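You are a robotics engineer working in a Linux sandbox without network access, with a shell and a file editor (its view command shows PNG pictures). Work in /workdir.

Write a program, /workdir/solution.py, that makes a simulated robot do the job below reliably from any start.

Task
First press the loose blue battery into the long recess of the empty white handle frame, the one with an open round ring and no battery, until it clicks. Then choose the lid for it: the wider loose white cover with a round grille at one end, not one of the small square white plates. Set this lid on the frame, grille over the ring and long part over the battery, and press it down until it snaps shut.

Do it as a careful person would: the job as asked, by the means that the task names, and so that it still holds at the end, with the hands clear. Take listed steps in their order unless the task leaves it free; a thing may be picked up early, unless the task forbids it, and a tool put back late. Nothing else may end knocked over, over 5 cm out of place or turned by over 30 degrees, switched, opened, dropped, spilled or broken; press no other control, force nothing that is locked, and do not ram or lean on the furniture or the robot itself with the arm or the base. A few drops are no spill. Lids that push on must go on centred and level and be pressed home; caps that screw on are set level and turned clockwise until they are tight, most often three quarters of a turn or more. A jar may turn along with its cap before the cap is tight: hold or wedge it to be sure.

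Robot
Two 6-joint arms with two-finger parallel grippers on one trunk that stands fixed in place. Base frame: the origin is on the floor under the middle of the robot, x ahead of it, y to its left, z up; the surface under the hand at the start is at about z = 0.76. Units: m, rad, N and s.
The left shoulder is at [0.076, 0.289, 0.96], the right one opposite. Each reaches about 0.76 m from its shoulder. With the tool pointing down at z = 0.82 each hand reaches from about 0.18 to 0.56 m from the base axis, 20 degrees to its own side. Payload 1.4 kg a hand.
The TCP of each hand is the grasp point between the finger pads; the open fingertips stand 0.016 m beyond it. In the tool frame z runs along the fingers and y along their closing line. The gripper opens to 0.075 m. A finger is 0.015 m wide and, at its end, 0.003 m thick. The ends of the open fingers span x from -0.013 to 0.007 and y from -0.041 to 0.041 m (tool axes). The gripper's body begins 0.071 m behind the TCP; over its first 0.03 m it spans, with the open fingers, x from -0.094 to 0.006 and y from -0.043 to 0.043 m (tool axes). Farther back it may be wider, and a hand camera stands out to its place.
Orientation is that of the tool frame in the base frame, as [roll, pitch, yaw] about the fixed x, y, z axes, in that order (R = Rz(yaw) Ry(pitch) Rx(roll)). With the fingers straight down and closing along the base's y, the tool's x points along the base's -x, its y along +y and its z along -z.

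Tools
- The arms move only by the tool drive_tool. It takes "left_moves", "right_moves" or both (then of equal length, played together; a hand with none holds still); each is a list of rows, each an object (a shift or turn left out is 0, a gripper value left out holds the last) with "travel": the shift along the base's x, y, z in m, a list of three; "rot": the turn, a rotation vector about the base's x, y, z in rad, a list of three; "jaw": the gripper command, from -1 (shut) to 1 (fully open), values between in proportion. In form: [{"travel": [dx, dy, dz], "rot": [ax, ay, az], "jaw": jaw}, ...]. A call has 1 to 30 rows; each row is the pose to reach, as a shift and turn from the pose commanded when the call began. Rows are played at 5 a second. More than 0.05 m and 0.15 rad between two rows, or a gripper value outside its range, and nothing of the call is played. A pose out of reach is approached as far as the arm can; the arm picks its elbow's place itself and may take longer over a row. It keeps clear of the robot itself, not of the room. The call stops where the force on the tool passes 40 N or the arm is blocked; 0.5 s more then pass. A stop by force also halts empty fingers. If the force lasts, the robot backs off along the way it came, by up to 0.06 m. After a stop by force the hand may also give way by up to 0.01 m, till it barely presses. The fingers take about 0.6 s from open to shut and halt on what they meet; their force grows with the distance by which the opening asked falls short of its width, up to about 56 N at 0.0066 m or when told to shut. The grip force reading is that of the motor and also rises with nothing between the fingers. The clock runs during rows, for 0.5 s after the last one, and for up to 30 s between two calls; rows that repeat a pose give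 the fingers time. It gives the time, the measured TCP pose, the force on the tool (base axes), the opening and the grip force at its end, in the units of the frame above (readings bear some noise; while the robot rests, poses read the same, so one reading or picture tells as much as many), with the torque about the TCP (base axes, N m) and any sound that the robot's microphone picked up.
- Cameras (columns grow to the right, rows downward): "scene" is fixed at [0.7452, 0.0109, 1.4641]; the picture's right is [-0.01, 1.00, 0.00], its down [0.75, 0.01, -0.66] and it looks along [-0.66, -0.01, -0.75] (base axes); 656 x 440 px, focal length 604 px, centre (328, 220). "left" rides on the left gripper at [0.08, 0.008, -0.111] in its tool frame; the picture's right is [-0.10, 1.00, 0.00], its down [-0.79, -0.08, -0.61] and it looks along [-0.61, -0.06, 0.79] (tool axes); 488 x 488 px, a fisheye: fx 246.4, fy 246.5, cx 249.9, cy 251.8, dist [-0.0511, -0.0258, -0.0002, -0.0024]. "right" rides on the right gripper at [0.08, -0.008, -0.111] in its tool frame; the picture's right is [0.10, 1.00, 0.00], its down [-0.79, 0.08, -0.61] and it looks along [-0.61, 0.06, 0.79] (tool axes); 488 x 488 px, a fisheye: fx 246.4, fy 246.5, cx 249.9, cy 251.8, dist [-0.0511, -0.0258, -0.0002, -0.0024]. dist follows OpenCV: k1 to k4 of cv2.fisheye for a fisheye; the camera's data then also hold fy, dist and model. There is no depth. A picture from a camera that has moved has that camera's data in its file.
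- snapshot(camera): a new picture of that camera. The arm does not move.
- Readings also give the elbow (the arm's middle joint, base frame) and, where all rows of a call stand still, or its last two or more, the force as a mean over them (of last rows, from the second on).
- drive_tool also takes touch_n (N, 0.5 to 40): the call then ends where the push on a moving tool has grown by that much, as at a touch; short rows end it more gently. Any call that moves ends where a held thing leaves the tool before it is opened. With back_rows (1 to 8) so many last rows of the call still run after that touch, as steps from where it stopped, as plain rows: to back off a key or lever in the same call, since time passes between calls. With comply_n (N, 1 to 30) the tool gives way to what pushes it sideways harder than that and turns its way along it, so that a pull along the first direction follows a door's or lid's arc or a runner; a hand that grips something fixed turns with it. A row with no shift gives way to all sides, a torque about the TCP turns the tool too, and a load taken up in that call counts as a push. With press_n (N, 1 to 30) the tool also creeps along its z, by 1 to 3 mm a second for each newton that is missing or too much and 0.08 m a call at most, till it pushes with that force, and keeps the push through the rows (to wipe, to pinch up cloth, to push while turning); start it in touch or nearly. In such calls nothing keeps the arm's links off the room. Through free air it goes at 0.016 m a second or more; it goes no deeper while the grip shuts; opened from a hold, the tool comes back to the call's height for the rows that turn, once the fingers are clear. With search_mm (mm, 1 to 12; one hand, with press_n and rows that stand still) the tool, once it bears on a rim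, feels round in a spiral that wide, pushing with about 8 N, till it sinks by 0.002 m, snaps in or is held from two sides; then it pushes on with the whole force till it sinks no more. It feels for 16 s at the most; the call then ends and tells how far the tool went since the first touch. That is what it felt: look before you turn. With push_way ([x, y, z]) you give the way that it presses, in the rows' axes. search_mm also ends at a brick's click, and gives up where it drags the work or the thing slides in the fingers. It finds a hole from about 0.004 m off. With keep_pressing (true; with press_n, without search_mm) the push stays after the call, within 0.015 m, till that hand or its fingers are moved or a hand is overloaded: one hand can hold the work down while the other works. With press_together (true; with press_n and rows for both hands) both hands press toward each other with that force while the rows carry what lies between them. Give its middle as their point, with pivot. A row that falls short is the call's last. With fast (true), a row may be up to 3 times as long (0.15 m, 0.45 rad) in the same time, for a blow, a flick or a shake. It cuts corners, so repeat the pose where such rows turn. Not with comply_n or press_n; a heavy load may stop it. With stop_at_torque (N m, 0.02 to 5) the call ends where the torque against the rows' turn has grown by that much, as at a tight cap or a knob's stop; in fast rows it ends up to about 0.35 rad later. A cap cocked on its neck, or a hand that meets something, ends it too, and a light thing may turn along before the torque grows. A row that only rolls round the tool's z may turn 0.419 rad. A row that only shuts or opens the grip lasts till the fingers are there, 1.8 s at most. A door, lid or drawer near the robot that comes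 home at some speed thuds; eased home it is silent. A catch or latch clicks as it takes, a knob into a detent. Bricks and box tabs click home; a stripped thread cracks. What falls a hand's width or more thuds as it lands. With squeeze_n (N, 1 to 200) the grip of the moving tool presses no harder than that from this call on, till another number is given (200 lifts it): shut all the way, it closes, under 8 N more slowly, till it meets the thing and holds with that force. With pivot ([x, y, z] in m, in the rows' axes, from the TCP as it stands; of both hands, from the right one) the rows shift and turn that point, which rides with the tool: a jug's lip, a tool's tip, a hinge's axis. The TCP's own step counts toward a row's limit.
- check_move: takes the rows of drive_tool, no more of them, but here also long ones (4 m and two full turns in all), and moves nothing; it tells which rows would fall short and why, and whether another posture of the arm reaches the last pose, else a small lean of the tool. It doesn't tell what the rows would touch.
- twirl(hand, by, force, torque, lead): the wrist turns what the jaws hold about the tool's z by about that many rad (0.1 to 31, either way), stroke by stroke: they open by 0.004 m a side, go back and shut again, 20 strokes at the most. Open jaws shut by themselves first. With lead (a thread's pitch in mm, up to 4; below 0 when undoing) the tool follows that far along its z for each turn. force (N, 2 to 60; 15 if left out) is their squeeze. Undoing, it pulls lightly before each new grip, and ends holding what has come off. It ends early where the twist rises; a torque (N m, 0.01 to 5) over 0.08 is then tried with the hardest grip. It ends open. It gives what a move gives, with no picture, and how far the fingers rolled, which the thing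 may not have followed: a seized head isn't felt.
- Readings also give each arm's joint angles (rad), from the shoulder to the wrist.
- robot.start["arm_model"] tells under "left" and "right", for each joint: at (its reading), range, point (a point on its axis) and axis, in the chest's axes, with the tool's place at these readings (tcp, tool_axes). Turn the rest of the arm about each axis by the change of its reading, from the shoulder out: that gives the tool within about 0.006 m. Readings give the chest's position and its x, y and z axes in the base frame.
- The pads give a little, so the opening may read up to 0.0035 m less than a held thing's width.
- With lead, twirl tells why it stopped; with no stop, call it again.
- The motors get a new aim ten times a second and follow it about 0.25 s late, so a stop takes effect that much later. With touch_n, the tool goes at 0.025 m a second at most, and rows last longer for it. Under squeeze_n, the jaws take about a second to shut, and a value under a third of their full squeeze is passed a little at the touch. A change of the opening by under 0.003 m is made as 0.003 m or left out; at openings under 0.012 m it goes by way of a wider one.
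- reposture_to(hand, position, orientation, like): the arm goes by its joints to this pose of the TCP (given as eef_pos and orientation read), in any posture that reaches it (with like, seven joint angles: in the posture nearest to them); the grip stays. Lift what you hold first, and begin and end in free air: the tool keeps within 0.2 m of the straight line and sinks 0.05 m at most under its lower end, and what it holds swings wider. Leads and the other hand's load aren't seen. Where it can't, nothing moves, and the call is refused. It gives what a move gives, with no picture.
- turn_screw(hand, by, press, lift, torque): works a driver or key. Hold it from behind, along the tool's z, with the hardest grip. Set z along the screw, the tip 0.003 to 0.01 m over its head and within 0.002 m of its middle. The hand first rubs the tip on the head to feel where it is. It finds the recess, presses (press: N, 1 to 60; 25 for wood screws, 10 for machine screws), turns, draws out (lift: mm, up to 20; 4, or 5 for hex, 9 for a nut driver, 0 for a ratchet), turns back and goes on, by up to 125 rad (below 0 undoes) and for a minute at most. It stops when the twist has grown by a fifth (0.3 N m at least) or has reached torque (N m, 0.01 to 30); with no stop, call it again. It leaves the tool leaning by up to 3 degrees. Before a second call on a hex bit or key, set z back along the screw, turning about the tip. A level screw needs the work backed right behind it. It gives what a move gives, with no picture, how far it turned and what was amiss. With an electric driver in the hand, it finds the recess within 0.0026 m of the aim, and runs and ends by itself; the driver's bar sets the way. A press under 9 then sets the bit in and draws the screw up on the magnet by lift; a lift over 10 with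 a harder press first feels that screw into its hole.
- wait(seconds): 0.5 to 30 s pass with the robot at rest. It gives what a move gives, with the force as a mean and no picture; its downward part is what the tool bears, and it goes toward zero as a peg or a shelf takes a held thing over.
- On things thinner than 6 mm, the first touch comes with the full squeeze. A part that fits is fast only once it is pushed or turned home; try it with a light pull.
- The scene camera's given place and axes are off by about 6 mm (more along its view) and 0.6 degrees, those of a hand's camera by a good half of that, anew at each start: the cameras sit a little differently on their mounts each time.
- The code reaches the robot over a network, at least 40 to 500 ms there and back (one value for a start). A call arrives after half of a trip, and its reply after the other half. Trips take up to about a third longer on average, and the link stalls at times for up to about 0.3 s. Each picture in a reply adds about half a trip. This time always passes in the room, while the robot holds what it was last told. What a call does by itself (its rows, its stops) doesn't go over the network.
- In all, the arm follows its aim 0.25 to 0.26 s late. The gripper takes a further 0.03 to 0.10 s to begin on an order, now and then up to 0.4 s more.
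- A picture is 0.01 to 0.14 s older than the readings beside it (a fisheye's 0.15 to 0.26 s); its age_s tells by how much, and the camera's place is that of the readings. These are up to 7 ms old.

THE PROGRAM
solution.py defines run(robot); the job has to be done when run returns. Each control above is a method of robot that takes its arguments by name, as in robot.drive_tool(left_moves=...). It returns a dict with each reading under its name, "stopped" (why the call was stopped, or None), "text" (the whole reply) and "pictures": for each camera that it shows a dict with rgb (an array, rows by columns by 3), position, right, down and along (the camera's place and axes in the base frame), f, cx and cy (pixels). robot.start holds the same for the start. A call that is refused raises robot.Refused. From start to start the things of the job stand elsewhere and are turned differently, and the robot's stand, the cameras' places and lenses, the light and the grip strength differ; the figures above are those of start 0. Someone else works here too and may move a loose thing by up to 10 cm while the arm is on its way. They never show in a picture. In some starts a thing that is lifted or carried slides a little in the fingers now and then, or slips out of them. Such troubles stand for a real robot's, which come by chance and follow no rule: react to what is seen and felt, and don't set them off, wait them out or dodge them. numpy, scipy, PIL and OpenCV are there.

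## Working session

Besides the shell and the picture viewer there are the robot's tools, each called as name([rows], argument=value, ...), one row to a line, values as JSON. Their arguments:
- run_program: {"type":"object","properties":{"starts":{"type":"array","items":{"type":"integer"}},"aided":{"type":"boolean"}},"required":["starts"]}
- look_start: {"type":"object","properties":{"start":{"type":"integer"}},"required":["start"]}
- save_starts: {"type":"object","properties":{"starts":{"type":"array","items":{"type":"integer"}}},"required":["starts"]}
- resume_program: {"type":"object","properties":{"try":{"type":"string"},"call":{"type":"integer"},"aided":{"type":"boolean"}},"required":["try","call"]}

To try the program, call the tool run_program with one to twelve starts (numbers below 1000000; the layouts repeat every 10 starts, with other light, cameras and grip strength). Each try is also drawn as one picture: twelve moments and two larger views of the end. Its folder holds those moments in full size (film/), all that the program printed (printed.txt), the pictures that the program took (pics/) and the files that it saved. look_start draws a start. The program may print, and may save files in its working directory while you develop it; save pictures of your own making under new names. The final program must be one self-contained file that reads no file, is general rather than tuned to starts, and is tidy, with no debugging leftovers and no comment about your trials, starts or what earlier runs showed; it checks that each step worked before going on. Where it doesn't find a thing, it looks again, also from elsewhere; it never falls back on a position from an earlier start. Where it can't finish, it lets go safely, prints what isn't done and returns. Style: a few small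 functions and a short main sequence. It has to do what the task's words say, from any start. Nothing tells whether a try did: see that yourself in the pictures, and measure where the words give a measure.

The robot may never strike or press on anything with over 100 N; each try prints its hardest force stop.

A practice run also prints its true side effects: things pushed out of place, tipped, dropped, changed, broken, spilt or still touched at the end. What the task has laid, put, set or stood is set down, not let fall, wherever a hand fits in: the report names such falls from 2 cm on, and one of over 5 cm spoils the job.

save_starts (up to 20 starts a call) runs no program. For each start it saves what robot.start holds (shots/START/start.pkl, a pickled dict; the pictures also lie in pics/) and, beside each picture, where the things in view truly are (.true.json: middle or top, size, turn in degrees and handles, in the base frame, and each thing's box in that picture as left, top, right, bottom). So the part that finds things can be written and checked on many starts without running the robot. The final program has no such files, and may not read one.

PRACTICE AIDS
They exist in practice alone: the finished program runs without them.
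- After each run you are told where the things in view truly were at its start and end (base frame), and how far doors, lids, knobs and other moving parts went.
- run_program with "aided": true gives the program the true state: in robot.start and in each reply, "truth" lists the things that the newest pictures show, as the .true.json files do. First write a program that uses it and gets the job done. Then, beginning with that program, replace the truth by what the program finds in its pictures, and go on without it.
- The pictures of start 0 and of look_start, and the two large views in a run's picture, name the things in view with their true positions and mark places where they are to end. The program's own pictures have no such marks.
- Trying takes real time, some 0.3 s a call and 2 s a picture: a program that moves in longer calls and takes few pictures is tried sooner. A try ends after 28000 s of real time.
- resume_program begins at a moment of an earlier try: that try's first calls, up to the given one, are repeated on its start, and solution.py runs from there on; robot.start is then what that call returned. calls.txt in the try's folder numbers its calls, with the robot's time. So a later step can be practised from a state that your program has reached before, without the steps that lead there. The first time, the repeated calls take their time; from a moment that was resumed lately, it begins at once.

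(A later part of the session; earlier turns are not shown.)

```bash
cd /workdir; cat dev/c2_parts.py
```

```text
def shell(half, rim, corner, back):
    """Cross-section of half a handle: open at the height rim, with rounded corners toward its back."""
    a = np.linspace(0, np.pi / 2, 6)
    rise = corner[1] * np.sign(rim - back)
    side = np.r_[np.c_[half - corner[0] * (1 - np.sin(a)), back + rise * (1 - np.cos(a))], [[half, rim]]]
    return path([*side, *side[::-1] * [-1, 1]], [1] * 6 + [12] + [1] * 6 + [6])


class Part:
    def __init__(self, name, shape, rest, blue=False):
        self.name, self.shape, self.rest, self.blue = name, shape, rest, blue
        self.at = None   # its pose when it was last seen

    def lying(self, x, y, yaw):
        return shift(x, y, TABLE) @ spin(z=yaw) @ self.rest

    def cover(self, view):
        """+1 where the picture has this part's colour, -1 where it has the mat's, else 0."""
        light = view.rgb.mean(-1)
        mat = greenness(view.rgb) > 0.1 * light + 3
        own = blueness(view.rgb) > 0 if self.blue else ~mat & (light > 0.8 * np.median(light[mat]))
        return (own.astype(np.float32) - (mat & ~own)) * view.clear


FRAME = Part("frame", Shape(
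    revolve(path([(22.8, 9.5), (27.4, 9.5), (26.8, 17.5), (22.8, 17.5)], [1, 2, 1, 2])),
    extrude(shell(17.5, 13.6, (8.2, 11.5), 0), -130, -23, 40)), np.eye(4))
LID = Part("lid", Shape(
    revolve(path([(0.1, 0), (29.7, 0), (30.3, 34.3), (29.1, 35.3), (0.1, 35.3)], [1, 12, 1, 1, 1])),
    extrude(shell(17.8, 0, (10, 10), 14), -127, -22, 40),
    extrude(path([(-10.8, 10), (10.8, 10), (10.8, 14), (-10.8, 14)], [8, 1, 8, 1]), -131, -125, 2)),
    shift(z=13 * MM) @ spin(y=-6 * DEG))
BATTERY = Part("battery", Shape(
    extrude(revolve(np.array([[9.2, 0]]), 32)[:-1, 0, :2], -33.5, 33.5, 26), bare_ends=True), shift(z=9 * MM), blue=True)


# ---------------------------------------------------------------- fitting shapes to pictures

def find_edges(view, part, uv, n, reach):
    """How far along each normal the part's colour ends, and where such an edge was found."""
    t = np.arange(-reach - 3, reach + 3.01, 0.5)
    xy = uv[:, None] + t[None, :, None] * n[:, None]
    colour, clear = np.stack([sample(c, xy) for c in cv2.split(view.rgb)], -1), sample(view.clear, xy)
    level = colour - 0.8 * colour.mean(-1, keepdims=True) if part.blue else greenness(colour)[..., None]
    k = np.arange(6, len(t) - 6)
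    (inner, outer), (within, without) = ([np.mean([a[:, k + side * j] for j in (3, 4, 5)], 0) for side in (-1, 1)]
                                         for a in (level, colour))
    if part.blue:
        good = (blueness(within) > 0) & (blueness(without) < 0.5 * blueness(within))
    else:
        good = ((outer - inner > 9) & (inner < 0.45 * outer))[..., 0] & (within.mean(-1) > 40)
    good &= (clear[:, k - 3] > 0) & (clear[:, k + 5] > 0)
    rise = (sum(level[:, k + j] - level[:, k - j] for j in (1, 2, 3, 4)) * unit(outer - inner)).sum(-1)
    score = good * rise * (1 - 0.3 * abs(t[k]) / reach)
    i, best = np.arange(len(uv)), score.argmax(1)
    low, step = inner[i, best], (outer - inner)[i, best]
    beyond = ((level[i[:, None], k[best, None] + np.arange(-3, 4)].sum(1) - 7 * low) * step).sum(1)
    return t[k[best]] + (3.5 - beyond / np.maximum((step * step).sum(1), 1)) / 2, score[i, best] > 0


def slopes(view, points, n, centre):
    """How far outline points move along their normals as the part shifts and turns about centre."""
    at = view.project(points)
    G = np.stack([((view.project(points + 1e-5 * d) - at) * n).sum(1) / 1e-5 for d in np.eye(3)], 1)
    return np.c_[G, np.cross(points - centre, G)], at


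def fit(view, part, guess, doubt=(20 * MM, 3 * DEG), reaches=(12, 8, 5, 3, 2, 2)):
    """The part's pose near guess that suits the picture best, and the share of its outline that agrees."""
    middle = shift(*part.shape.middle)
    T = start = inv(view.T) @ guess @ middle
    prior = np.repeat(1 / np.square(doubt), 3)
    for reach in reaches:
        P, uv, n, weight = part.shape.outline(view, T @ inv(middle))
        in_view = weight[sample(view.clear, uv + 2 * n) > 0].sum()
        offset, found = find_edges(view, part, uv, n, reach)
        if found.sum() < 12:
            return guess, 0.0
        P, goal, n, weight = P[found] - middle[:3, 3], (uv + offset[:, None] * n)[found], n[found], weight[found]
        for _ in range(4):
            J, at = slopes(view, apply(T, P), n, T[:3, 3])
            if part.blue:   # the battery looks the same however it rolls
                J[:, 3:] -= np.outer(J[:, 3:] @ T[:3, 0], T[:3, 0])
            miss = ((goal - at) * n).sum(1)
            w = weight / (1 + (miss / (0.2 * reach)) ** 2) / (0.35 * reach) ** 2
            step = np.linalg.solve(J.T @ (J * w[:, None]) + np.diag(prior), J.T @ (w * miss) + prior * gap(T, start))
            T = pose(turn(step[3:]) @ T[:3, :3], T[:3, 3] + step[:3])
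    fit.last = dict(e=part.shape.rim[found], goal=goal, nn=n, w=weight, r=miss, seen=in_view)  # DEV
    return view.T @ T @ inv(middle), weight[abs(miss) < 1].sum() / max(in_view, 15)


def track(view, part, guess, doubt):
    """The part's pose near where it is expected; None if it isn't there."""
    T, share = fit(view, part, guess, doubt, (8, 5, 3, 2, 2))
    if share < 0.88:
        nearby = [guess @ shift(*d) for d in np.r_[np.zeros((1, 3)), np.eye(3), -np.eye(3)] * 8 * MM]
        T, share = max([(T, share)] + [fit(view, part, near, doubt) for near in nearby], key=lambda result: result[1])
    note('fit', view=view, part=part, T=T, share=share)  # DEV
    return T if share > 0.68 else None


def candidates(view, part, cell=2 * MM, count=3):
    """Likely resting poses, by matching the part's footprint to the picture laid flat on the table."""
    x, y = np.meshgrid(*(np.arange(a - 0.09, b + 0.09, cell) for a, b in WORK_AREA))
    middle = apply(part.rest, part.shape.middle)
    uv = view.project(apply(inv(view.T), np.stack([x, y, 0 * x + TABLE + middle[2]], -1)))
    flat = cv2.remap(part.cover(view), uv.astype(np.float32), None, cv2.INTER_LINEAR)
    yaws, scores = np.arange(0, 180 if part.blue else 360, 8) * DEG, []
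    for yaw in yaws:
        corners = apply(spin(z=yaw), apply(part.rest, part.shape.quads) - middle)
        foot = paint(corners[..., :2] / cell + 50, (101, 101)).astype(np.float32)
        around = cv2.dilate(foot, np.ones((9, 9))) - foot
        scores.append(cv2.filter2D(flat, -1, foot / foot.sum() - around / around.sum(), borderType=0))
    scores = np.array(scores)
    for _ in range(count):
        k, i, j = np.unravel_index(scores.argmax(), scores.shape)
        if scores[k, i, j] < 0.7:
            return
        yield part.lying(x[i, j], y[i, j], yaws[k]) @ shift(*-middle[:2])
        scores[np.cos(yaws - yaws[k]) > 0, max(i - 25, 0):i + 25, max(j - 25, 0):j + 25] = 0


def detect(view, part):
    """The part's pose, looked for in the whole picture; None if it isn't there."""
    best, best_share = None, 0.62
    for guess in candidates(view, part):
        T, share = fit(view, part, guess, (20 * MM, 4 * DEG), (12, 10, 8, 5, 3, 2))
        body = part.shape.mask(view, inv(view.T) @ T)
        filled = (part.cover(view) * body).sum() / max(body.sum(), 1)
        detect.log.append((round(share, 2), round(filled, 2)))  # DEV
        if share > best_share and filled > 0.4 and abs(T[2, 3] - guess[2, 3]) < 45 * MM:
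            best, best_share = T, share
    return best


detect.log = []  # DEV
```

```bash
cd /workdir; cat dev/c3_arm.py; cat dev/hooks.py; cat dev/dbg.py
```

```text
# ---------------------------------------------------------------- the arms

class Trouble(Exception):
    """A step didn't work."""


class Arm:
    """One arm and its camera. Poses are true ones: the readings, corrected by what the camera has seen."""

    JOINTS = [0, 1, 3, 4, 5, 6]
    PLAY = np.array([0.22, 0.7, 0.3, 0.2, 0.35, 0.35]) * DEG    # how far friction holds each joint back
    TIP = np.array([6, 2, 16]) * MM                             # a fingertip's point, from its inner face

    def __init__(self, robot, side):
        self.robot, self.side, self.reply = robot, side, robot.start
        model, chest = robot.start["arm_model"][side], robot.start["chest position"]
        self.zero, axes, points, self.limits = (np.array(model[k])[self.JOINTS] for k in ("at", "axis", "point", "range"))
        self.axes, self.points = unit(axes), points + chest
        self.tool = pose(Rotation.from_matrix(np.transpose(model["tool_axes"])).as_matrix(), np.add(model["tcp"], chest))
        self.aim = self.read()
        self.tilt, self.offset = np.eye(3), np.zeros(3)
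        self.load = self.held = None   # the part in the hand, and its pose there
        self.mount = inv(self.read()) @ View(robot.start["pictures"][side]).T

    def read(self):
        R = Rotation.from_euler("xyz", self.reply[self.side + "_orientation"]).as_matrix()
        return pose(R, self.reply[self.side + "_eef_pos"])

    def opening(self):
        return self.reply[self.side + "_grip_width"]

    def azimuth(self, T):
        d = T[:3, 3] - self.points[0]
        return turn((0, 0, np.arctan2(d[1], d[0])))

    def pose(self):
        T = self.read()
        A = self.azimuth(T)
        return pose(A @ self.tilt @ A.T @ T[:3, :3], T[:3, 3] + A @ self.offset)

    def as_read(self, T):
        A = self.azimuth(T)
        for _ in range(2):
            A = self.azimuth(shift(*-A @ self.offset) @ T)
        return pose(A @ self.tilt.T @ A.T @ T[:3, :3], T[:3, 3] - A @ self.offset)

    def correct(self, true):
        """From now on take the present readings to mean this pose."""
        T = self.read()
        A = self.azimuth(T)
        self.tilt, self.offset = A.T @ true[:3, :3] @ T[:3, :3].T @ A, A.T @ (true[:3, 3] - T[:3, 3])

    def forward(self, q):
        """The tool's pose at these joint angles, and its Jacobian."""
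        T, lines = np.eye(4), []
        for axis, point, angle in zip(self.axes, self.points, q - self.zero):
            lines.append((T[:3, :3] @ axis, apply(T, point)))
            R = turn(axis * angle)
            T = T @ pose(R, point - R @ point)
        T = T @ self.tool
        return T, np.array([np.r_[np.cross(a, T[:3, 3] - p), a] for a, p in lines]).T

    def solve(self, T, spare=1.5 * DEG):
        """Joint angles for a pose in the readings' terms; None if it is out of reach."""
        q = np.array([0, 0.6, 1.2, 1.2, np.pi / 2, 0])
        q[0] = self.zero[0] + self.axes[0, 2] * heading(self.azimuth(T) @ self.azimuth(self.tool).T)
        q[5] = gap(self.forward(q)[0], T)[3:] @ self.forward(q)[1][3:, 5]
        for _ in range(40):
            now, J = self.forward(q)
            miss = gap(now, T)
            if norm(miss) < 1e-5:
                return q
            step = np.linalg.solve(J.T @ J + 1e-5 * np.eye(6), J.T @ miss)
            q = np.clip(q + step / max(1, 3 * norm(step)), self.limits[:, 0] + spare, self.limits[:, 1] - spare)
        return None

    def room(self, T):
        """How far the joints stay from their limits at a pose; below 0 if it is out of reach."""
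        q = self.solve(self.as_read(T))
        return -1 if q is None else min(np.min(q - self.limits[:, 0]), np.min(self.limits[:, 1] - q), 25 * DEG)

    def drive(self, aims, jaw=None, **options):
        """Play these aims as rows. True if the call wasn't stopped."""
        rows = [{"travel": g[:3].tolist(), "rot": g[3:].tolist(), **({} if jaw is None else {"jaw": jaw})}
                for g in (gap(self.aim, T) for T in aims)]
        self.reply = self.robot.drive_tool(**{self.side + "_moves": rows}, **options)
        off = gap(aims[-1], self.read())
        free = not self.reply["stopped"] and "press_n" not in options
        self.aim = aims[-1] if free else self.read()
        note('drive', self, rows=len(rows), jaw=jaw, options=options, off=off)  # DEV
        return not self.reply["stopped"]

    def follow(self, stations, pace=30 * MM, rest=0):
        """Go through these joint positions, the tool on straight lines between them."""
        q, aims = self.solve(self.aim, -3 * DEG), []
        if q is None:
            q = np.array(self.reply[self.side + "_joint angles"])[self.JOINTS]
        for goal in stations:
            a, b = self.forward(q)[0][:3, 3], self.forward(goal)[0][:3, 3]
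            n = int(max(norm(b - a) / pace, abs(goal - q).max() / 0.1, norm(self.forward(q)[1][3:] @ (goal - q)) / 0.12)) + 1
            aims += [pose(self.forward(q + (goal - q) * s)[0][:3, :3], a + (b - a) * s) for s in np.arange(1, n + 1) / n]
            q = goal
        aims += aims[-1:] * rest
        for i in range(0, len(aims), 22):
            if not self.drive(aims[i:i + 22]):
                raise Trouble(f"the {self.side} arm was stopped: {self.reply['stopped']}")

    def joints_for(self, T):
        q = self.solve(self.as_read(T))
        if q is None:
            raise Trouble(f"the {self.side} hand doesn't reach {T[:3, 3].round(3)}")
        return q

    def go(self, *poses, pace=30 * MM):
        self.follow([self.joints_for(T) for T in poses], pace, rest=1)

    def steer(self, T):
        """Move a short way exactly: each joint is aimed past its goal by what its friction holds it back."""
        now, goal = self.solve(self.read(), -3 * DEG), self.joints_for(T)
        lead = self.PLAY * np.clip((goal - now) / (0.15 * DEG), -1, 1)
        self.follow([now + 0.7 * lead, goal + lead], 5 * MM, rest=2)

    def slide(self, travel, pace=10 * MM, rest=1, **options):
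        """Move straight by a vector, without turning. True if the call wasn't stopped."""
        n = int(norm(travel) / pace) + 1
        return self.drive([shift(*np.multiply(travel, min(i / n, 1))) @ self.aim for i in range(1, n + 1 + rest)], **options)

    def grip(self, width, **options):
        self.drive([self.aim] * 4, jaw=float(np.clip(width / 0.0375 - 1, -1, 1)), **options)

    def look(self):
        picture = self.robot.snapshot(camera=self.side)["pictures"][self.side]
        view = View(picture)
        view.T = self.pose() @ self.mount
        w = self.opening() / 2 / MM
        for side in (-1, 1):
            corners = np.array([(x, side * (w + y), z) for x, y, z in FINGER]) * MM
            hull = cv2.convexHull(view.project(apply(inv(self.mount), corners)).astype(np.float32))
            view.clear[paint([hull[:, 0]] * np.ones(1), view.clear.shape) > 0] = 0
        note('look', self, picture=picture, view=view)  # DEV
        return view

    def calibrate(self):
        """Find where the camera sits on its mount, from the tips of the open fingers in its picture."""
        view, half = self.look(), self.opening() / 2 + self.TIP[1]
        tips = np.array([(self.TIP[0], side * half, self.TIP[2]) for side in (-1, 1)])
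        seen = []
        for u, v in np.round(view.project(apply(inv(self.mount), tips))).astype(int):
            patch = cv2.resize(cv2.GaussianBlur(view.rgb[v - 22:v + 26, u - 22:u + 22, 1], (0, 0), 0.6), None, fx=4, fy=4)
            dark = (patch < (np.percentile(patch, 4) + np.median(patch)) / 2).astype(np.uint8)
            dark = cv2.morphologyEx(dark, cv2.MORPH_OPEN, cv2.getStructuringElement(cv2.MORPH_ELLIPSE, (11, 11)))
            _, labels, stats, _ = cv2.connectedComponentsWithStats(dark)
            y, x = np.nonzero(labels == 1 + stats[1:, 4].argmax())
            seen.append((u - 22 + (x[y < y.min() + 12].mean() - 1.5) / 4, v - 22 + (y.min() - 1.5) / 4))
        rays = view.rays(np.array(seen)) @ self.mount[:3, :3].T
        ranges = np.linalg.lstsq(np.c_[-rays[0], rays[1]], tips[1] - tips[0], rcond=None)[0]
        places = tips - rays * ranges[:, None]
        if norm(places[0] - places[1]) > 1.2 * MM or norm(places[0] - self.mount[:3, 3]) > 16 * MM:
            return False
        self.mount = pose(self.mount[:3, :3], places.mean(0))
        return True


FINGER = [(7.5, -1, 17), (7.5, 4, 17), (-10, -1, 17), (8, 30, -60), (-50, -1, -60), (8, -1, -60)]


LOG = []
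def note(kind, arm=None, **k):
    if kind == 'drive':
        r = arm.reply; s = arm.side
        extra = [l for l in r['text'].split('\n') if l.split(':')[0].replace('left_', '').replace('right_', '') not in ('clock', 'eef_pos', 'orientation', 'contact_force', 'wrist_torque', 'grip_width', 'finger_force', 'joint angles', 'elbow', 'chest position', 'chest axes', 'mean force') and 'joints allow' not in l]
        print('  t%5.1f %s p%s off%s F%s w%.1f %s %s %s' % (r['clock'], s[0], (arm.pose()[:3, 3] * 1000).round(0), (k['off'][:3] * 1000).round(0), np.round(r[s + '_contact_force']), r[s + '_grip_width'] * 1000, k['options'] or '', extra or '', truth_text(r)))
        LOG.append(dict(kind=kind, side=s, reply={a: b for a, b in r.items() if a != 'pictures'}, aim=arm.aim, **k))
    elif kind == 'look':
        LOG.append(dict(kind=kind, side=arm.side, picture=k['picture'], T=k['view'].T.copy(), clear=np.packbits(k['view'].clear), read=arm.read(), mount=arm.mount.copy(), opening=arm.opening(), fits=[]))
    elif kind == 'fit':
        [l for l in LOG if l['kind'] == 'look'][-1]['fits'].append((k['part'].name, inv(k['view'].T) @ k['T'], k['share']))
def save_log(): pickle.dump(LOG, open('log.pkl', 'wb'))
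def logged_view(l):
    v = View(l['picture']); v.T = l['T']; v.clear = np.unpackbits(l['clear'])[:v.clear.size].reshape(v.clear.shape); return v
PARTS = {p.name: p for p in (FRAME, LID, BATTERY)}
def truth_text(r):
    th = r.get('truth')
    F = true_pose(th, FRAME) if th else None
    if F is None: return ''
    return 'TRUE F%s %d ' % ((F[:2, 3] * 1000).round(), round(heading(F) / DEG)) + ' '.join('%s%s y%d t%d z%d' % (t['name'][0], (apply(inv(F), t['centre']) * 1000).round(1), round((t['yaw'] + 90 - heading(F) / DEG + 90) % 180 - 90), t['tilt'], round(t['foot_top_z'][0] * 1000 - 760)) for t in th if t['name'] in ('battery cell', 'rear shell') and norm(t['centre'] - F[:3, 3]) < 0.115)
def shares(): return ' '.join('%s%.2f' % (n[0], s) for n, T, s in [l for l in LOG if l['kind'] == 'look'][-1]['fits']) + ' #%d' % (len([l for l in LOG if l['kind'] == 'look']) - 1)


import pickle, json
def draw(view, items, box=None, k=3, centre=None):
    im = cv2.resize(view.rgb[..., ::-1].astype(np.uint8), None, fx=k, fy=k, interpolation=cv2.INTER_CUBIC)
    cl = cv2.resize(view.clear, None, fx=k, fy=k, interpolation=cv2.INTER_NEAREST)
    im[(cl - cv2.erode(cl, np.ones((3, 3)))) > 0] = (255, 255, 0)
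    allp = []
    for (part, T), col in zip(items, [(0, 0, 255), (0, 255, 255), (255, 0, 255)]):
        e, uv, n, _ = part.shape.outline(view, inv(view.T) @ T); allp.append(uv)
        for p in uv: cv2.circle(im, tuple(np.round(((p + 0.5) * k - 0.5) * 16).astype(int)), 16, col, -1, cv2.LINE_AA, 4)
    if box:
        if centre is None: allp = np.concatenate(allp); centre = (allp.max(0) + allp.min(0)) / 2
        im = cv2.getRectSubPix(im, box, (float(centre[0] * k), float(centre[1] * k)))
    return im
def montage(ims, cols, path):
    ims = list(ims)
    while len(ims) % cols: ims.append(ims[0] * 0)
    cv2.imwrite(path, np.vstack([np.hstack(ims[i:i + cols]) for i in range(0, len(ims), cols)]))
NAMES = {'frame': 'handle frame', 'lid': 'rear shell', 'battery': 'battery cell'}
def true_pose(things, part):
    t = [t for t in things if t['name'] == NAMES[part.name]]
    if not t: return None
    t = t[0]; T = part.lying(t['centre'][0], t['centre'][1], (t['yaw'] + 90) * DEG)
    return T @ shift({'frame': 0.0515, 'lid': 0.051, 'battery': 0}[part.name])
def fmt(g): return '[%6.1f %6.1f %6.1f mm | %5.1f %5.1f %5.1f deg]' % (*(g[:3] * 1000), *(g[3:] / DEG))
```

```bash
cd /workdir; cat dev/c4_steps.py; cat dev/e9.py; cat dev/lib.py; cat dev/show.py
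```

```text
# ---------------------------------------------------------------- finding the parts

def level(part, T):
    """The pose of a part that lies on the table where T has it."""
    flat = part.lying(0, 0, heading(T))
    return shift(*(apply(T, part.shape.middle) - apply(flat, part.shape.middle))[:2]) @ flat


def anchor(arm, view, part, seen):
    """Note where a part on the table lies, and correct the arm's readings so that it lies flat there."""
    flat = level(part, seen)
    print('     see', part.name, shares(), 'fix', fmt(gap(flat, seen)), '' if part.at is None else 'moved %s %.1f' % ((gap(part.at, flat)[:2] * 1000).round(1), gap(part.at, flat)[5] / DEG))  # DEV
    part.at, view.T = flat, flat @ inv(seen) @ view.T
    arm.correct(view.T @ inv(arm.mount))


def sight(arm, part, view=None):
    """Look for a part on the table with a hand's camera. True if it is seen."""
    view = view or arm.look()
    doubt = (15 * MM, (0.5 if part.blue else 2) * DEG)
    seen = None if part.at is None else track(view, part, part.at, doubt)
    if seen is None:
        seen = detect(view, part)
        if seen is None:
            return False
        seen = fit(view, part, level(part, seen), doubt)[0] if part.blue else seen
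    anchor(arm, view, part, seen)
    return True


def park(arm):
    side = np.sign(arm.points[0, 1])
    up = shift(z=max(TABLE + 0.11 - arm.pose()[2, 3], 0)) @ arm.pose()
    arm.go(*[up] * int(arm.room(up) > 0), shift(0.27, side * 0.36, TABLE + 0.19) @ DOWN)


def search(arms, part):
    """Find a part anywhere: with the fixed camera, else with each hand's from several places."""
    for arm in arms:
        park(arm)
    seen = detect(View(arms[0].robot.snapshot(camera="scene")["pictures"]["scene"]), part)
    if seen is not None:
        part.at = level(part, seen)
        return
    for arm in arms:
        for x, y in (0.3, 0.2), (0.4, 0.2), (0.38, 0.05), (0.25, 0.03):
            arm.go(shift(x, y * np.sign(arm.points[0, 1]), TABLE + 0.12) @ spin(y=-10 * DEG) @ DOWN)
            if sight(arm, part):
                return park(arm)
        park(arm)
    raise Trouble(f"the {part.name} wasn't found")


def watch(arm):
    """See how the load sits in the hand and where the frame lies. Returns the load's pose on the frame."""
    view, part = arm.look(), arm.load
    T = track(view, part, arm.pose() @ arm.held, (8 * MM, 6 * DEG))
    if T is None:
        raise Trouble(f"the {part.name} isn't seen in the hand")
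    arm.held = inv(arm.pose()) @ T
    view.clear[cv2.dilate(part.shape.mask(view, inv(view.T) @ T), np.ones((5, 5))) > 0] = 0
    if not sight(arm, FRAME, view):
        raise Trouble("the frame isn't seen")
    print('     rel', fmt(gap(np.eye(4), inv(FRAME.at) @ arm.pose() @ arm.held)), 'hand', fmt(gap(DOWN, inv(arm.held))))  # DEV
    return inv(FRAME.at) @ arm.pose() @ arm.held


# ---------------------------------------------------------------- picking up

def holds(part):
    """Poses of the hand on a part, each with a cost."""
    for lean in 0, 8, 16, -8:
        for yaw, cost in ((180, 0), (0, 3)) if part.blue else ((90, 0), (-90, 0)):
            grip = shift(z=0 if part.blue else 20 * MM) @ spin(z=yaw * DEG) @ spin(y=-lean * DEG)
            best = 8 * np.cos(yaw * DEG - np.pi) if part.blue else 0
            yield grip @ shift(z=(11.5 if part.blue else 15) * MM) @ DOWN, (cost + 0.4 * abs(lean - best)) * DEG


def plan(arms, part, start, goal):
    """The arm and hold with most room in the joints for taking a part from start to goal; None if none reaches."""
    options = [(min(arm.room(shift(z=up) @ P @ hold) for P in (T, goal) for up in (0, 0.05)), cost, arm, T, hold)
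               for arm in arms for T in (start, start @ spin(z=np.pi))[:1 + part.blue] for hold, cost in holds(part)]
    room, _, *choice = max(options, key=lambda option: option[0] - option[1])
    print('   plan', choice[0].side, 'room %.0f' % (room / DEG), fmt(gap(DOWN, choice[2])))  # DEV
    return choice if room > 6 * DEG else None


def pick(arms, part, goal, wide, width):
    """Take a part from the table, in a hold that suits its goal. Returns the arm that holds it."""
    for _ in range(4):
        choice = plan(arms, part, part.at, goal)
        if choice is None:
            raise Trouble(f"no hand can take the {part.name} to the frame")
        arm, part.at, hold = choice
        for other in arms:
            if other is not arm:
                park(other)
        arm.grip(wide)
        for height, bound in (0.065, 0.03), (0.025, 0.008), (0.0, 0.004):
            expected = part.at
            (arm.go if height > 0.05 else arm.steer)(shift(z=height) @ part.at @ hold)
            if not sight(arm, part):
                search(arms, part)
                break
            if norm(gap(expected, part.at) * [1, 1, 0, 0, 0, 0.1]) > bound:
                arm.slide([0, 0, 0.065 - height])
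                break
        else:
            arm.grip(0)
            if abs(arm.opening() - width) > 3 * MM:
                raise Trouble(f"the fingers didn't close on the {part.name}")
            arm.load, arm.held = part, inv(arm.pose()) @ part.at
            return arm
    raise Trouble(f"the hand didn't get to the {part.name}")


def bring(arm, place, pace=None):
    """Steer the load to a pose on the frame, and see where it has got to."""
    (arm.go if pace else arm.steer)(FRAME.at @ place @ inv(arm.held))
    return watch(arm)


# ---------------------------------------------------------------- the battery

def cell(x, z, dip=8):
    """A pose of the battery on the frame, in mm, with its end toward the frame's tail dipped."""
    return shift(x * MM, 0, z * MM) @ spin(y=-dip * DEG)


def lay_battery(arms):
    """Lower the battery into the recess tail end first, draw it against the wall there and let go."""
    arm = pick(arms, BATTERY, FRAME.at @ cell(-87, 20), 0.04, 0.017)
    arm.steer(shift(z=0.03) @ arm.pose())
    bring(arm, cell(-82, 45), True)
    for place in cell(-82, 33), cell(-82, 29), cell(-83, 23), cell(-91, 22), cell(-90, 21, 5):
        bring(arm, place)
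    arm.grip(0.028)
    arm.load = None
    arm.steer(shift(z=0.025) @ arm.pose())
    return arm


def run(robot):
    try: main(robot)
    finally: save_log()

def main(robot):
    arms = [Arm(robot, 'left'), Arm(robot, 'right')]
    print([a.calibrate() for a in arms])
    sv = View(robot.start['pictures']['scene'])
    for p in FRAME, BATTERY: p.at = level(p, detect(sv, p))
    sight(arms[0], FRAME)
    for i in range(4):
        try: arm = lay_battery(arms); break
        except Trouble as e:
            print('TROUBLE', e); a = arms[0]; a.load = None; a.grip(0.04); a.slide([0, 0, 0.03]); sight(a, BATTERY)
    def state():
        v = arm.look(); sight(arm, FRAME, v); T = track(v, BATTERY, FRAME.at @ cell(-87, 14, 2), (6 * MM, 6 * DEG))
        print('     cell', shares(), None if T is None else fmt(gap(np.eye(4), inv(FRAME.at) @ T)))
    state()
    arm.grip(0)
    hand = pose((inv(FRAME.at) @ arm.pose())[:3, :3])
    top = lambda h: FRAME.at @ cell(-87, h, 0) @ hand @ shift(-0.003, 0, -0.016)
    for h in 36, 30: arm.steer(top(h)); state()
    arm.steer(top(20)); state()
    for i in range(7):
        arm.slide([0, 0, -0.008], pace=4 * MM, rest=3); arm.look()
    arm.slide([0, 0, 0.09]); arm.grip(0.06); state()
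for f in ('c1_geom','c2_parts','dbg','hooks','c3_arm','c4_steps'): exec(open(f'/workdir/dev/{f}.py').read())
import glob,sys
def load(run): return pickle.load(open(glob.glob(f'/workdir/runs/{int(run):03d}_*/log.pkl')[0],'rb'))
def looks(run): return [l for l in load(run) if l['kind']=='look']
exec(open('/workdir/dev/lib.py').read())
Ls=looks(sys.argv[1]); idx=[int(a) for a in sys.argv[2].split(',')]; k=float(sys.argv[3]) if len(sys.argv)>3 else 2
box=[int(a) for a in sys.argv[4].split(',')] if len(sys.argv)>4 else [84,20,404,320]
ims=[]
for i in idx:
    l=Ls[i]; v=logged_view(l); im=draw(v,[(PARTS[n],v.T@T) for n,T,s in l['fits'][-3:]],k=k)[int(box[1]*k):int(box[3]*k),int(box[0]*k):int(box[2]*k)].copy()
    cv2.putText(im,str(i%len(Ls))+' '+' '.join('%s %.2f'%(n[0],s) for n,T,s in l['fits']),(5,20),0,0.6,(255,255,255)); ims.append(im)
montage(ims,min(len(ims),max(1,1950//ims[0].shape[1])),'/workdir/pics/m0.png'); print(len(Ls))
```

```bash
cd /workdir; ls runs; ls runs/013*; ls runs/013*/film; tail -60 runs/013*/printed.txt
```

```text
002_start4
003_start3
004_start8
005_start3
006_start3
007_start4
008_start4
009_start4
010_start13
010_start4
011_start14
012_start14
013_start14
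calls.txt
film
film.png
log.pkl
pics
printed.txt
solution.py
00_0s.png
01_7s.png
02_21s.png
03_26s.png
04_31s.png
05_37s.png
06_51s.png
07_57s.png
08_62s.png
09_67s.png
10_78s.png
11_79s.png
[True, True]
     see frame f0.98 #2 fix [   0.1    0.1   -2.1 mm |   0.8  -0.6   0.0 deg] moved [-2.7 -7.9] 1.0
   plan left room 25 [   1.6   -0.0   11.4 mm |  12.6  -0.0 179.6 deg]
  t  6.7 r p[ 271. -358.  950.] off[1. 2. 1.] F[ 3. -0.  1.] w74.9   TRUE F[204.  55.] 173 
  t  8.5 l p[312. 129. 965.] off[0. 0. 0.] F[0. 0. 0.] w40.0   TRUE F[204.  55.] 173 
  t 11.0 l p[325. 173. 849.] off[ 2. -3.  3.] F[-0.  0.  2.] w40.0   TRUE F[204.  55.] 173 
     see battery b0.99 #3 fix [   0.0    0.0   -5.4 mm |  -0.0   0.1  -0.0 deg] moved [16.5 -6.9] 0.6
  t 15.3 l p[337. 171. 803.] off[-1. -1.  2.] F[-2.  0.  1.] w40.0   TRUE F[204.  55.] 173 
     see battery b0.98 #4 fix [   0.0    0.0    0.7 mm |  -0.0   0.0  -0.0 deg] moved [-1.3 -0.1] 0.5
  t 18.2 l p[337. 169. 781.] off[ 3. -0.  5.] F[1. 1. 4.] w40.0   TRUE F[204.  55.] 173 
     see battery b0.98 #5 fix [   0.0    0.0    0.5 mm |  -0.0   0.1  -0.0 deg] moved [-0.9 -1.6] 0.1
  t 20.9 l p[338. 168. 781.] off[ 4. -1.  5.] F[ 0. -1.  4.] w16.9   TRUE F[204.  55.] 173 
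  t 24.2 l p[338. 168. 810.] off[-3.  1. -6.] F[ 1.  0. -3.] w16.9   TRUE F[204.  55.] 173 
  t 26.3 l p[291.  46. 816.] off[ 1.  3. -1.] F[-3.  3.  0.] w16.9   TRUE F[204.  55.] 173 b[-85.   -6.1  43. ] y0 t8 z30
     see frame b1.02 f0.93 #6 fix [   0.0   -0.1    4.6 mm |  -0.7  -0.1  -0.0 deg] moved [-3.9 -3.1] 0.0
     rel [ -86.7   -6.1   38.9 mm |  -0.7  -7.5   0.2 deg] hand [   1.5   -0.4   12.2 mm |  12.2  -0.6 179.4 deg]
  t 29.1 l p[285.  42. 802.] off[3. 2. 2.] F[-1.  1.  1.] w16.9   TRUE F[204.  55.] 173 b[-79.3  -3.4  34. ] y0 t8 z20
     see frame b1.00 f0.93 #7 fix [  -0.2   -0.1   -0.0 mm |  -0.6   1.1   0.0 deg] moved [-0.4 -0.4] -0.3
     rel [ -79.6   -2.6   32.4 mm |  -1.0  -7.7   0.3 deg] hand [   0.7   -0.3   11.2 mm |  12.9  -0.6 179.5 deg]
  t 31.5 l p[286.  41. 798.] off[-2.  2.  1.] F[-4.  1. -0.] w16.9   TRUE F[204.  55.] 173 b[-78.7  -0.3  28. ] y-1 t9 z14
     see frame b1.02 f0.90 #8 fix [   0.0   -0.0   -0.2 mm |  -0.2  -0.2  -0.0 deg] moved [1.5 0.7] 0.2
     rel [ -79.2   -0.4   27.1 mm |  -0.6  -8.9  -0.0 deg] hand [   0.3   -0.2   10.7 mm |  13.1  -0.6 179.1 deg]
  t 34.2 l p[289.  39. 793.] off[ 0. -5.  5.] F[-1. -0.  2.] w16.9   TRUE F[204.  55.] 173 b[-81.8   0.3  24. ] y0 t8 z11
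     see frame b1.03 f0.86 #9 fix [  -0.1   -0.0   -0.8 mm |  -0.2   0.6   0.0 deg] moved [-0.1 -0.1] -0.1
     rel [ -82.1    0.7   24.4 mm |  -0.3  -7.4   0.3 deg] hand [   0.1   -0.2   10.7 mm |  13.0  -0.6 179.0 deg]
  t 36.8 l p[295.  40. 791.] off[-2. -0.  1.] F[-2.  2.  0.] w16.9   TRUE F[206.  55.] 173 b[-86.7  -0.3  20. ] y-1 t9 z6
     see frame b1.05 f0.91 #10 fix [   0.0   -0.0   -0.2 mm |  -0.2  -0.0  -0.0 deg] moved [1.1 0.2] -0.1
     rel [ -87.7   -0.7   20.1 mm |  -0.6  -8.4   0.2 deg] hand [   0.2   -0.1   10.7 mm |  13.1  -0.6 178.9 deg]
  t 39.0 l p[296.  38. 792.] off[-2.  0. -3.] F[ 3. -2. -1.] w16.9   TRUE F[207.  54.] 174 b[-86.6  -0.7  20. ] y-1 t6 z8
     see frame b1.03 f0.88 #11 fix [   0.2   -0.0   -0.2 mm |  -0.2  -1.1  -0.0 deg] moved [ 1.4 -2.2] 0.5
     rel [ -87.2   -0.5   20.1 mm |  -0.3  -6.7  -0.4 deg] hand [  -0.0   -0.2   10.5 mm |  13.3  -0.6 179.0 deg]
  t 41.7 l p[297.  36. 793.] off[-1. -1.  0.] F[ 2. -2. -0.] w28.1   TRUE F[208.  56.] 173 b[-86.7  -0.3  19. ] y-1 t7 z6
  t 44.4 l p[297.  37. 817.] off[-2.  3. -6.] F[ 1. -1. -2.] w28.1   TRUE F[208.  56.] 173 b[-86.7  -0.3  19. ] y-1 t7 z6
     see frame f0.96 #12 fix [  -0.0    0.0    1.8 mm |   0.2   0.3  -0.0 deg] moved [0.7 2.3] -0.3
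     cell f0.96 b1.00 #12 [ -88.1   -0.1   16.6 mm |   0.0  -6.9  -0.9 deg]
  t 46.8 l p[297.  37. 817.] off[-2.  3. -5.] F[-0.  0. -1.] w0.0   TRUE F[208.  56.] 173 b[-86.7  -0.3  19. ] y-1 t7 z6
  t 49.1 l p[297.  40. 811.] off[ 0. -2.  4.] F[-1. -0.  1.] w0.0   TRUE F[208.  56.] 173 b[-86.7  -0.3  19. ] y-1 t7 z6
     see frame f0.93 #13 fix [  -0.1   -0.0   -0.7 mm |  -0.3   0.4   0.0 deg] moved [0.8 0.9] 0.2
     cell f0.93 b0.95 #13 [ -88.7   -0.0   17.7 mm |   0.0  -3.8  -0.8 deg]
  t 51.5 l p[297.  40. 807.] off[ 1. -3.  6.] F[-0. -0.  3.] w0.0   TRUE F[208.  56.] 173 b[-86.7  -0.3  19. ] y-1 t7 z6
     see frame f0.90 #14 fix [  -0.0   -0.0   -0.6 mm |  -0.3   0.1   0.0 deg] moved [-0.1 -0.3] -0.1
     cell f0.90 b0.95 #14 [ -88.9   -0.0   18.8 mm |   0.0  -4.0  -1.0 deg]
  t 54.1 l p[297.  40. 802.] off[ 1. -3. 11.] F[ 0. -0.  5.] w0.0   TRUE F[208.  56.] 173 b[-86.7  -0.3  14. ] y0 t1 z5
     see frame f0.90 #15 fix [   0.0    0.0   -0.2 mm |   0.1  -0.0   0.0 deg] moved [0.3 0.1] -0.2
     cell f0.90 b0.93 #15 [ -87.3    0.3   13.5 mm |   0.0  -1.4  -0.7 deg]
  t 56.8 l p[297.  40. 798.] off[ 1. -3. 15.] F[-1.  1.  9.] w0.0  ['heard: snap'] TRUE F[208.  56.] 173 b[-86.7  -0.3  11. ] y0 t0 z2
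  t 59.3 l p[297.  39. 798.] off[ 1. -4. 23.] F[-1.  1. 12.] w0.0   TRUE F[208.  56.] 173 b[-86.7  -0.3  11. ] y0 t1 z2
  t 61.9 l p[297.  39. 797.] off[ 0. -4. 30.] F[-2.  3. 17.] w0.0   TRUE F[208.  56.] 173 b[-86.7  -0.3  11. ] y0 t2 z2
  t 64.5 l p[296.  38. 796.] off[-0. -5. 37.] F[-2.  3. 21.] w0.0   TRUE F[208.  56.] 173 b[-86.7  -0.3  11. ] y0 t3 z1
  t 67.0 l p[296.  38. 796.] off[-0. -5. 45.] F[-2.  3. 25.] w0.0   TRUE F[208.  56.] 173 b[-86.8   0.7  11. ] y0 t4 z1
  t 69.7 l p[296.  38. 795.] off[-0. -5. 52.] F[-4.  6. 30.] w0.0   TRUE F[208.  56.] 173 b[-86.8   0.7  11. ] y0 t6 z1
  t 72.2 l p[295.  38. 792.] off[-2. -5. 57.] F[-2.  5. 32.] w0.0   TRUE F[208.  56.] 173 b[-86.8   0.7  11. ] y0 t12 z0
  t 75.9 l p[293.  44. 820.] off[-3.  1. -5.] F[-0.  0. -2.] w0.0   TRUE F[208.  55.] 174 b[-86.7   0.3  11. ] y0 t25 z-1
  t 77.9 l p[294.  45. 821.] off[-3.  2. -5.] F[ 1.  1. -1.] w59.8   TRUE F[208.  55.] 174 b[-86.7   0.3  11. ] y0 t25 z-1
     see frame f0.94 #23 fix [   0.1   -0.0    0.9 mm |  -0.1  -0.7  -0.0 deg] moved [-0.8  0.5] 0.5
     cell f0.94 b0.97 #23 [ -87.1    0.7    9.3 mm |   0.0  -2.0  -0.3 deg]
```

View /workdir/start0/pics/000_scene.png

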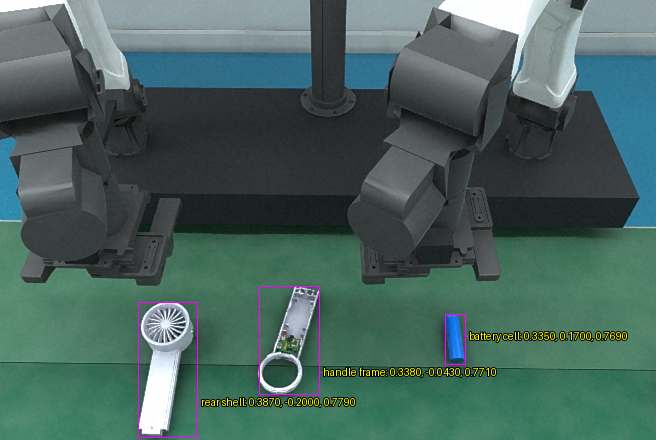

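```bash
cd /workdir; ls runs/003*/pics | head -50; ls runs/004*/pics | head -50; ls runs/005*/pics | head -60; ls pics; cat shots/0/pics/*scene.true.json | head -60
```

```text
000_left.json
000_left.png
000_right.json
000_right.png
000_scene.json
000_scene.png
002_right.json
002_right.png
004_right.json
004_right.png
007_right.json
007_right.png
009_right.json
009_right.png
011_right.json
011_right.png
013_right.json
013_right.png
016_right.json
016_right.png
018_right.json
018_right.png
020_right.json
020_right.png
023_right.json
023_right.png
025_right.json
025_right.png
000_left.json
000_left.png
000_right.json
000_right.png
000_scene.json
000_scene.png
004_right.json
004_right.png
009_right.json
009_right.png
014_right.json
014_right.png
018_right.json
018_right.png
023_right.json
023_right.png
027_right.json
027_right.png
032_right.json
032_right.png
037_right.json
037_right.png
041_right.json
041_right.png
046_right.json
046_right.png
051_right.json
051_right.png
055_right.json
055_right.png
060_right.json
060_right.png
065_right.json
065_right.png
070_right.json
070_right.png
074_right.json
074_right.png
079_right.json
079_right.png
084_right.json
084_right.png
088_right.json
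088_right.png
093_right.json
093_right.png
097_right.json
097_right.png
000_left.json
000_left.png
000_right.json
000_right.png
000_scene.json
000_scene.png
005_right.json
005_right.png
007_right.json
007_right.png
010_right.json
010_right.png
012_right.json
012_right.png
014_right.json
014_right.png
016_right.json
016_right.png
019_right.json
019_right.png
021_right.json
021_right.png
023_right.json
023_right.png
025_right.json
025_right.png
028_right.json
028_right.png
030_right.json
030_right.png
032_right.json
032_right.png
034_right.json
034_right.png
037_right.json
037_right.png
039_right.json
039_right.png
041_right.json
041_right.png
043_right.json
043_right.png
046_right.json
046_right.png
048_right.json
048_right.png
050_right.json
050_right.png
052_right.json
052_right.png
055_right.json
055_right.png
057_right.json
057_right.png
059_right.json
059_right.png
061_right.json
061_right.png
064_right.json
064_right.png
m0.png
m1.png
m_frame.png
m_lid.png
{"time_s": 0.0, "things": [{"name": "handle frame", "centre": [0.338, -0.043, 0.771], "size": [0.054, 0.157, 0.021], "yaw": -103.0, "tilt": 0, "foot_top_z": [0.76, 0.781], "box": [259, 286, 319, 394]}, {"name": "rear shell", "centre": [0.387, -0.2, 0.779], "size": [0.062, 0.16, 0.048], "yaw": 90.0, "tilt": 6, "foot_top_z": [0.746, 0.811], "box": [138, 302, 197, 437]}, {"name": "battery cell", "centre": [0.335, 0.17, 0.769], "size": [0.018, 0.065, 0.018], "yaw": 90.0, "tilt": 0, "foot_top_z": [0.76, 0.778], "box": [445, 314, 465, 364]}, {"name": "screw tray", "centre": [0.619, 0.028, 0.773], "size": [0.082, 0.114, 0.027], "yaw": 94.0, "tilt": 0, "foot_top_z": [0.76, 0.787]}, {"name": "screw tray", "centre": [0.638, 0.115, 0.773], "size": [0.082, 0.114, 0.027], "yaw": 96.0, "tilt": 0, "foot_top_z": [0.76, 0.787]}, {"name":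 "fan rotor", "centre": [0.588, -0.422, 0.793], "moves": "turns", "axis": [0.0, 0.0, 1.0], "pivot": [0.588, -0.422, 0.79], "now": 0.0, "shut_open": [0.0, 360.0]}, {"name": "motor housing", "centre": [0.588, -0.422, 0.773], "size": [0.059, 0.059, 0.026], "yaw": -135.0, "tilt": 0, "foot_top_z": [0.76, 0.786]}, {"name": "driver bit", "centre": [0.623, 0.315, 0.778], "moves": "turns", "axis": [0.95, 0.32, 0.0], "pivot": [0.617, 0.312, 0.778], "now": 0.0, "shut_open": [0.0, 360.0]}, {"name": "vane wheel", "centre": [0.438, 0.47, 0.783], "moves": "turns", "axis": [0.0, 0.0, 1.0], "pivot": [0.438, 0.47, 0.782], "now": 0.0, "shut_open": [0.0, 360.0]}]}
```

```bash
cd /workdir; cat > dev/crop.py <<'E'
import cv2,sys,glob,numpy as np
fs=sys.argv[1:]
ims=[cv2.resize(cv2.imread(f)[20:340,84:404],None,fx=1.5,fy=1.5,interpolation=cv2.INTER_CUBIC) for f in fs]
for im,f in zip(ims,fs): cv2.putText(im,f.split('/')[-1],(5,20),0,0.6,(255,255,255))
while len(ims)%4: ims.append(ims[0]*0)
cv2.imwrite('/workdir/pics/m0.png',np.vstack([np.hstack(ims[i:i+4]) for i in range(0,len(ims),4)]))
E
python3 dev/crop.py $(ls runs/005*/pics/0*_right.png | tail -16 | head -12)
```

```text
(no output)
```

View /workdir/pics/m0.png

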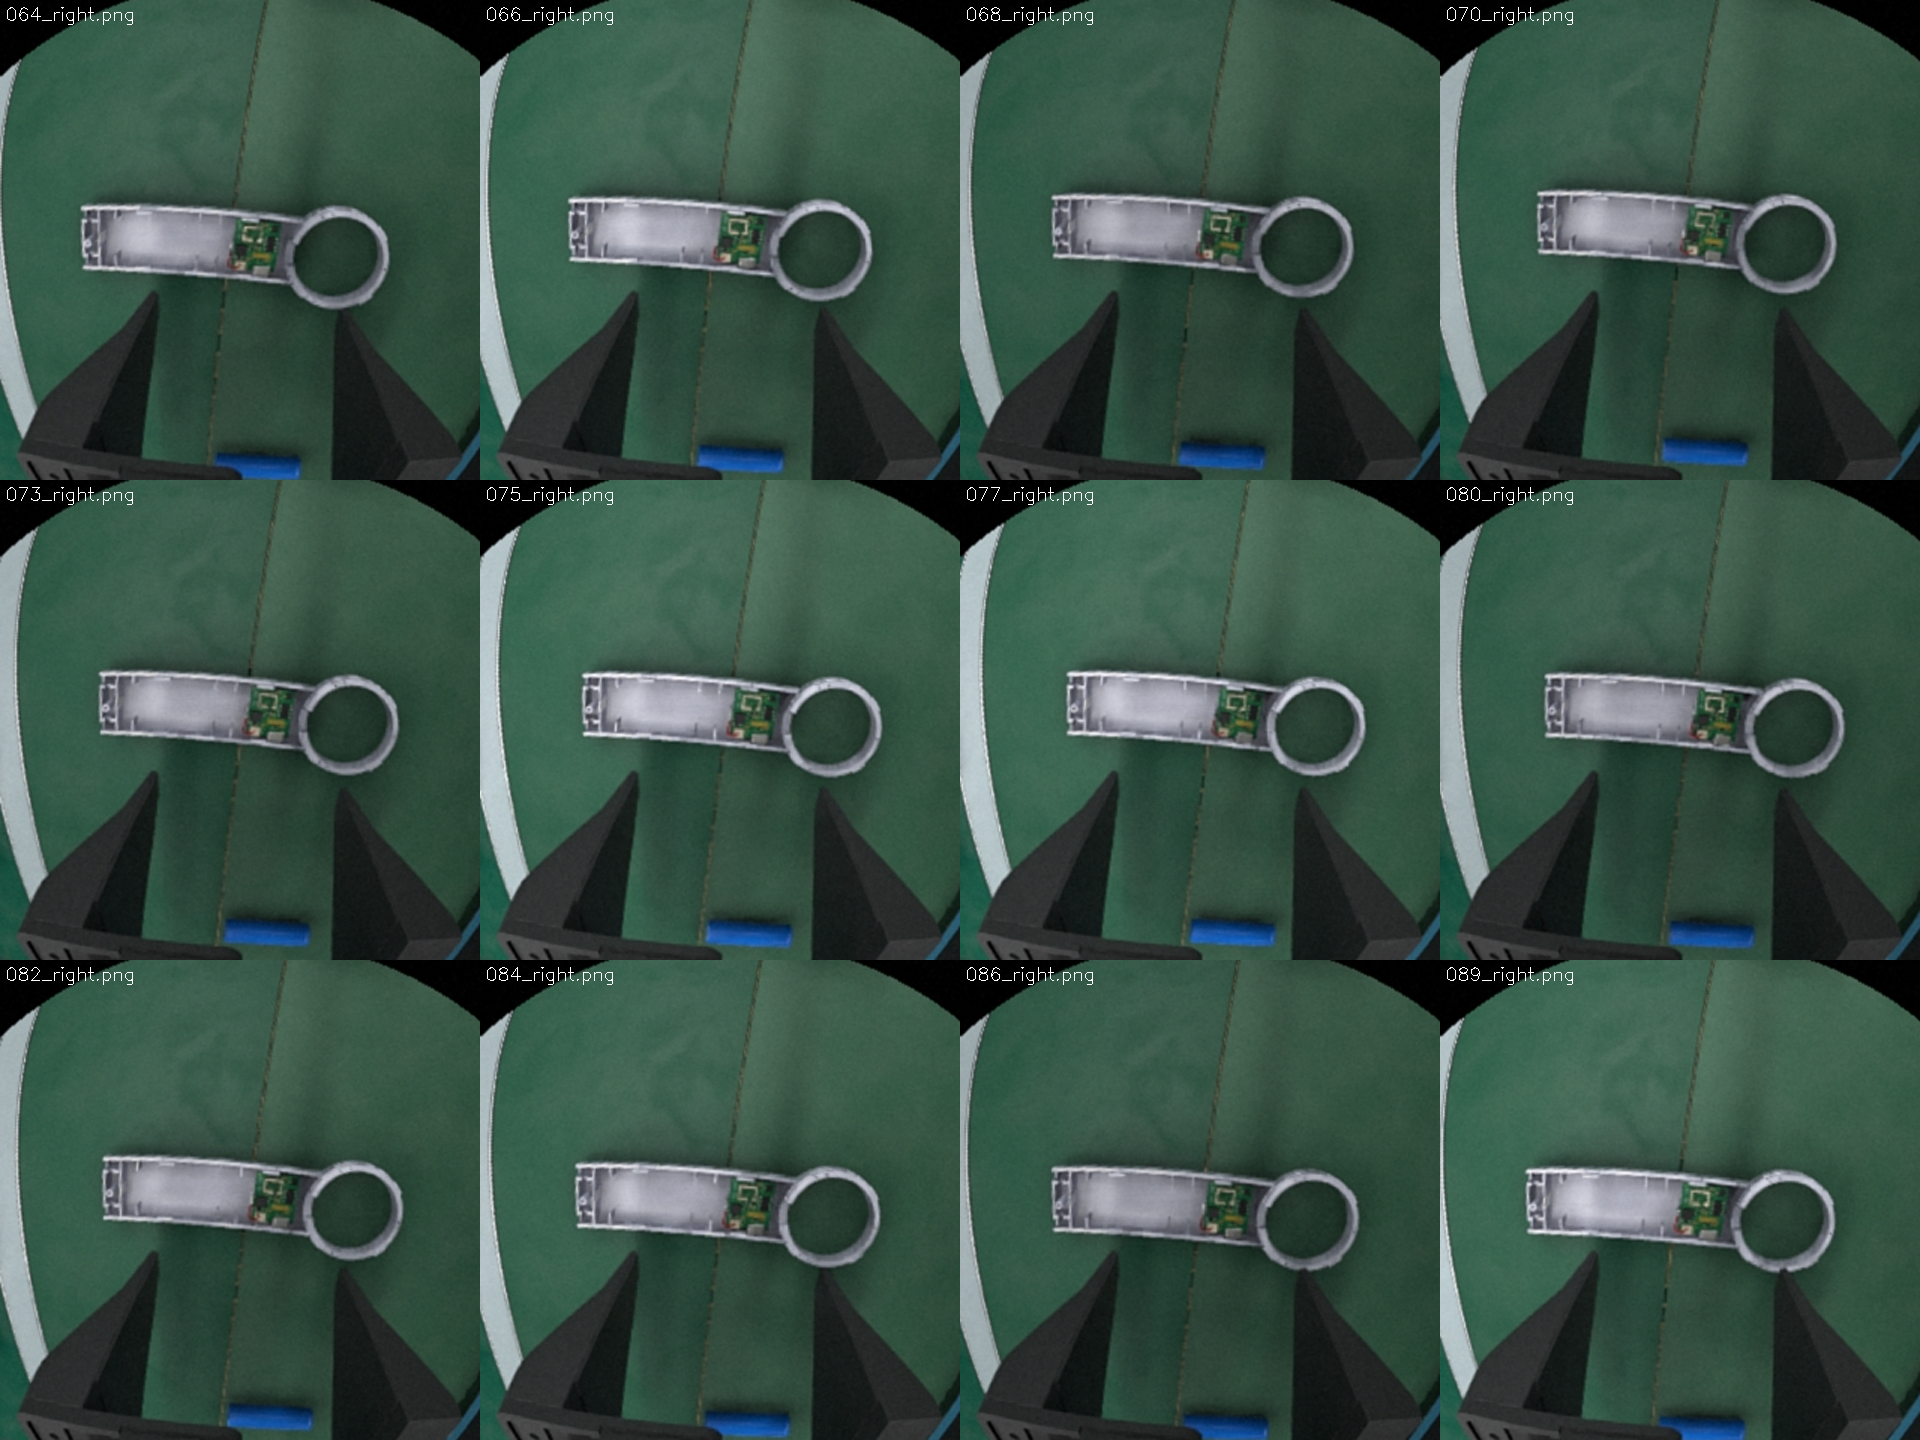

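```bash
cd /workdir; python3 dev/crop.py $(ls runs/004*/pics/0*_right.png | tail -21 | awk 'NR%2==1' | head -8)
```

```text
(no output)
```

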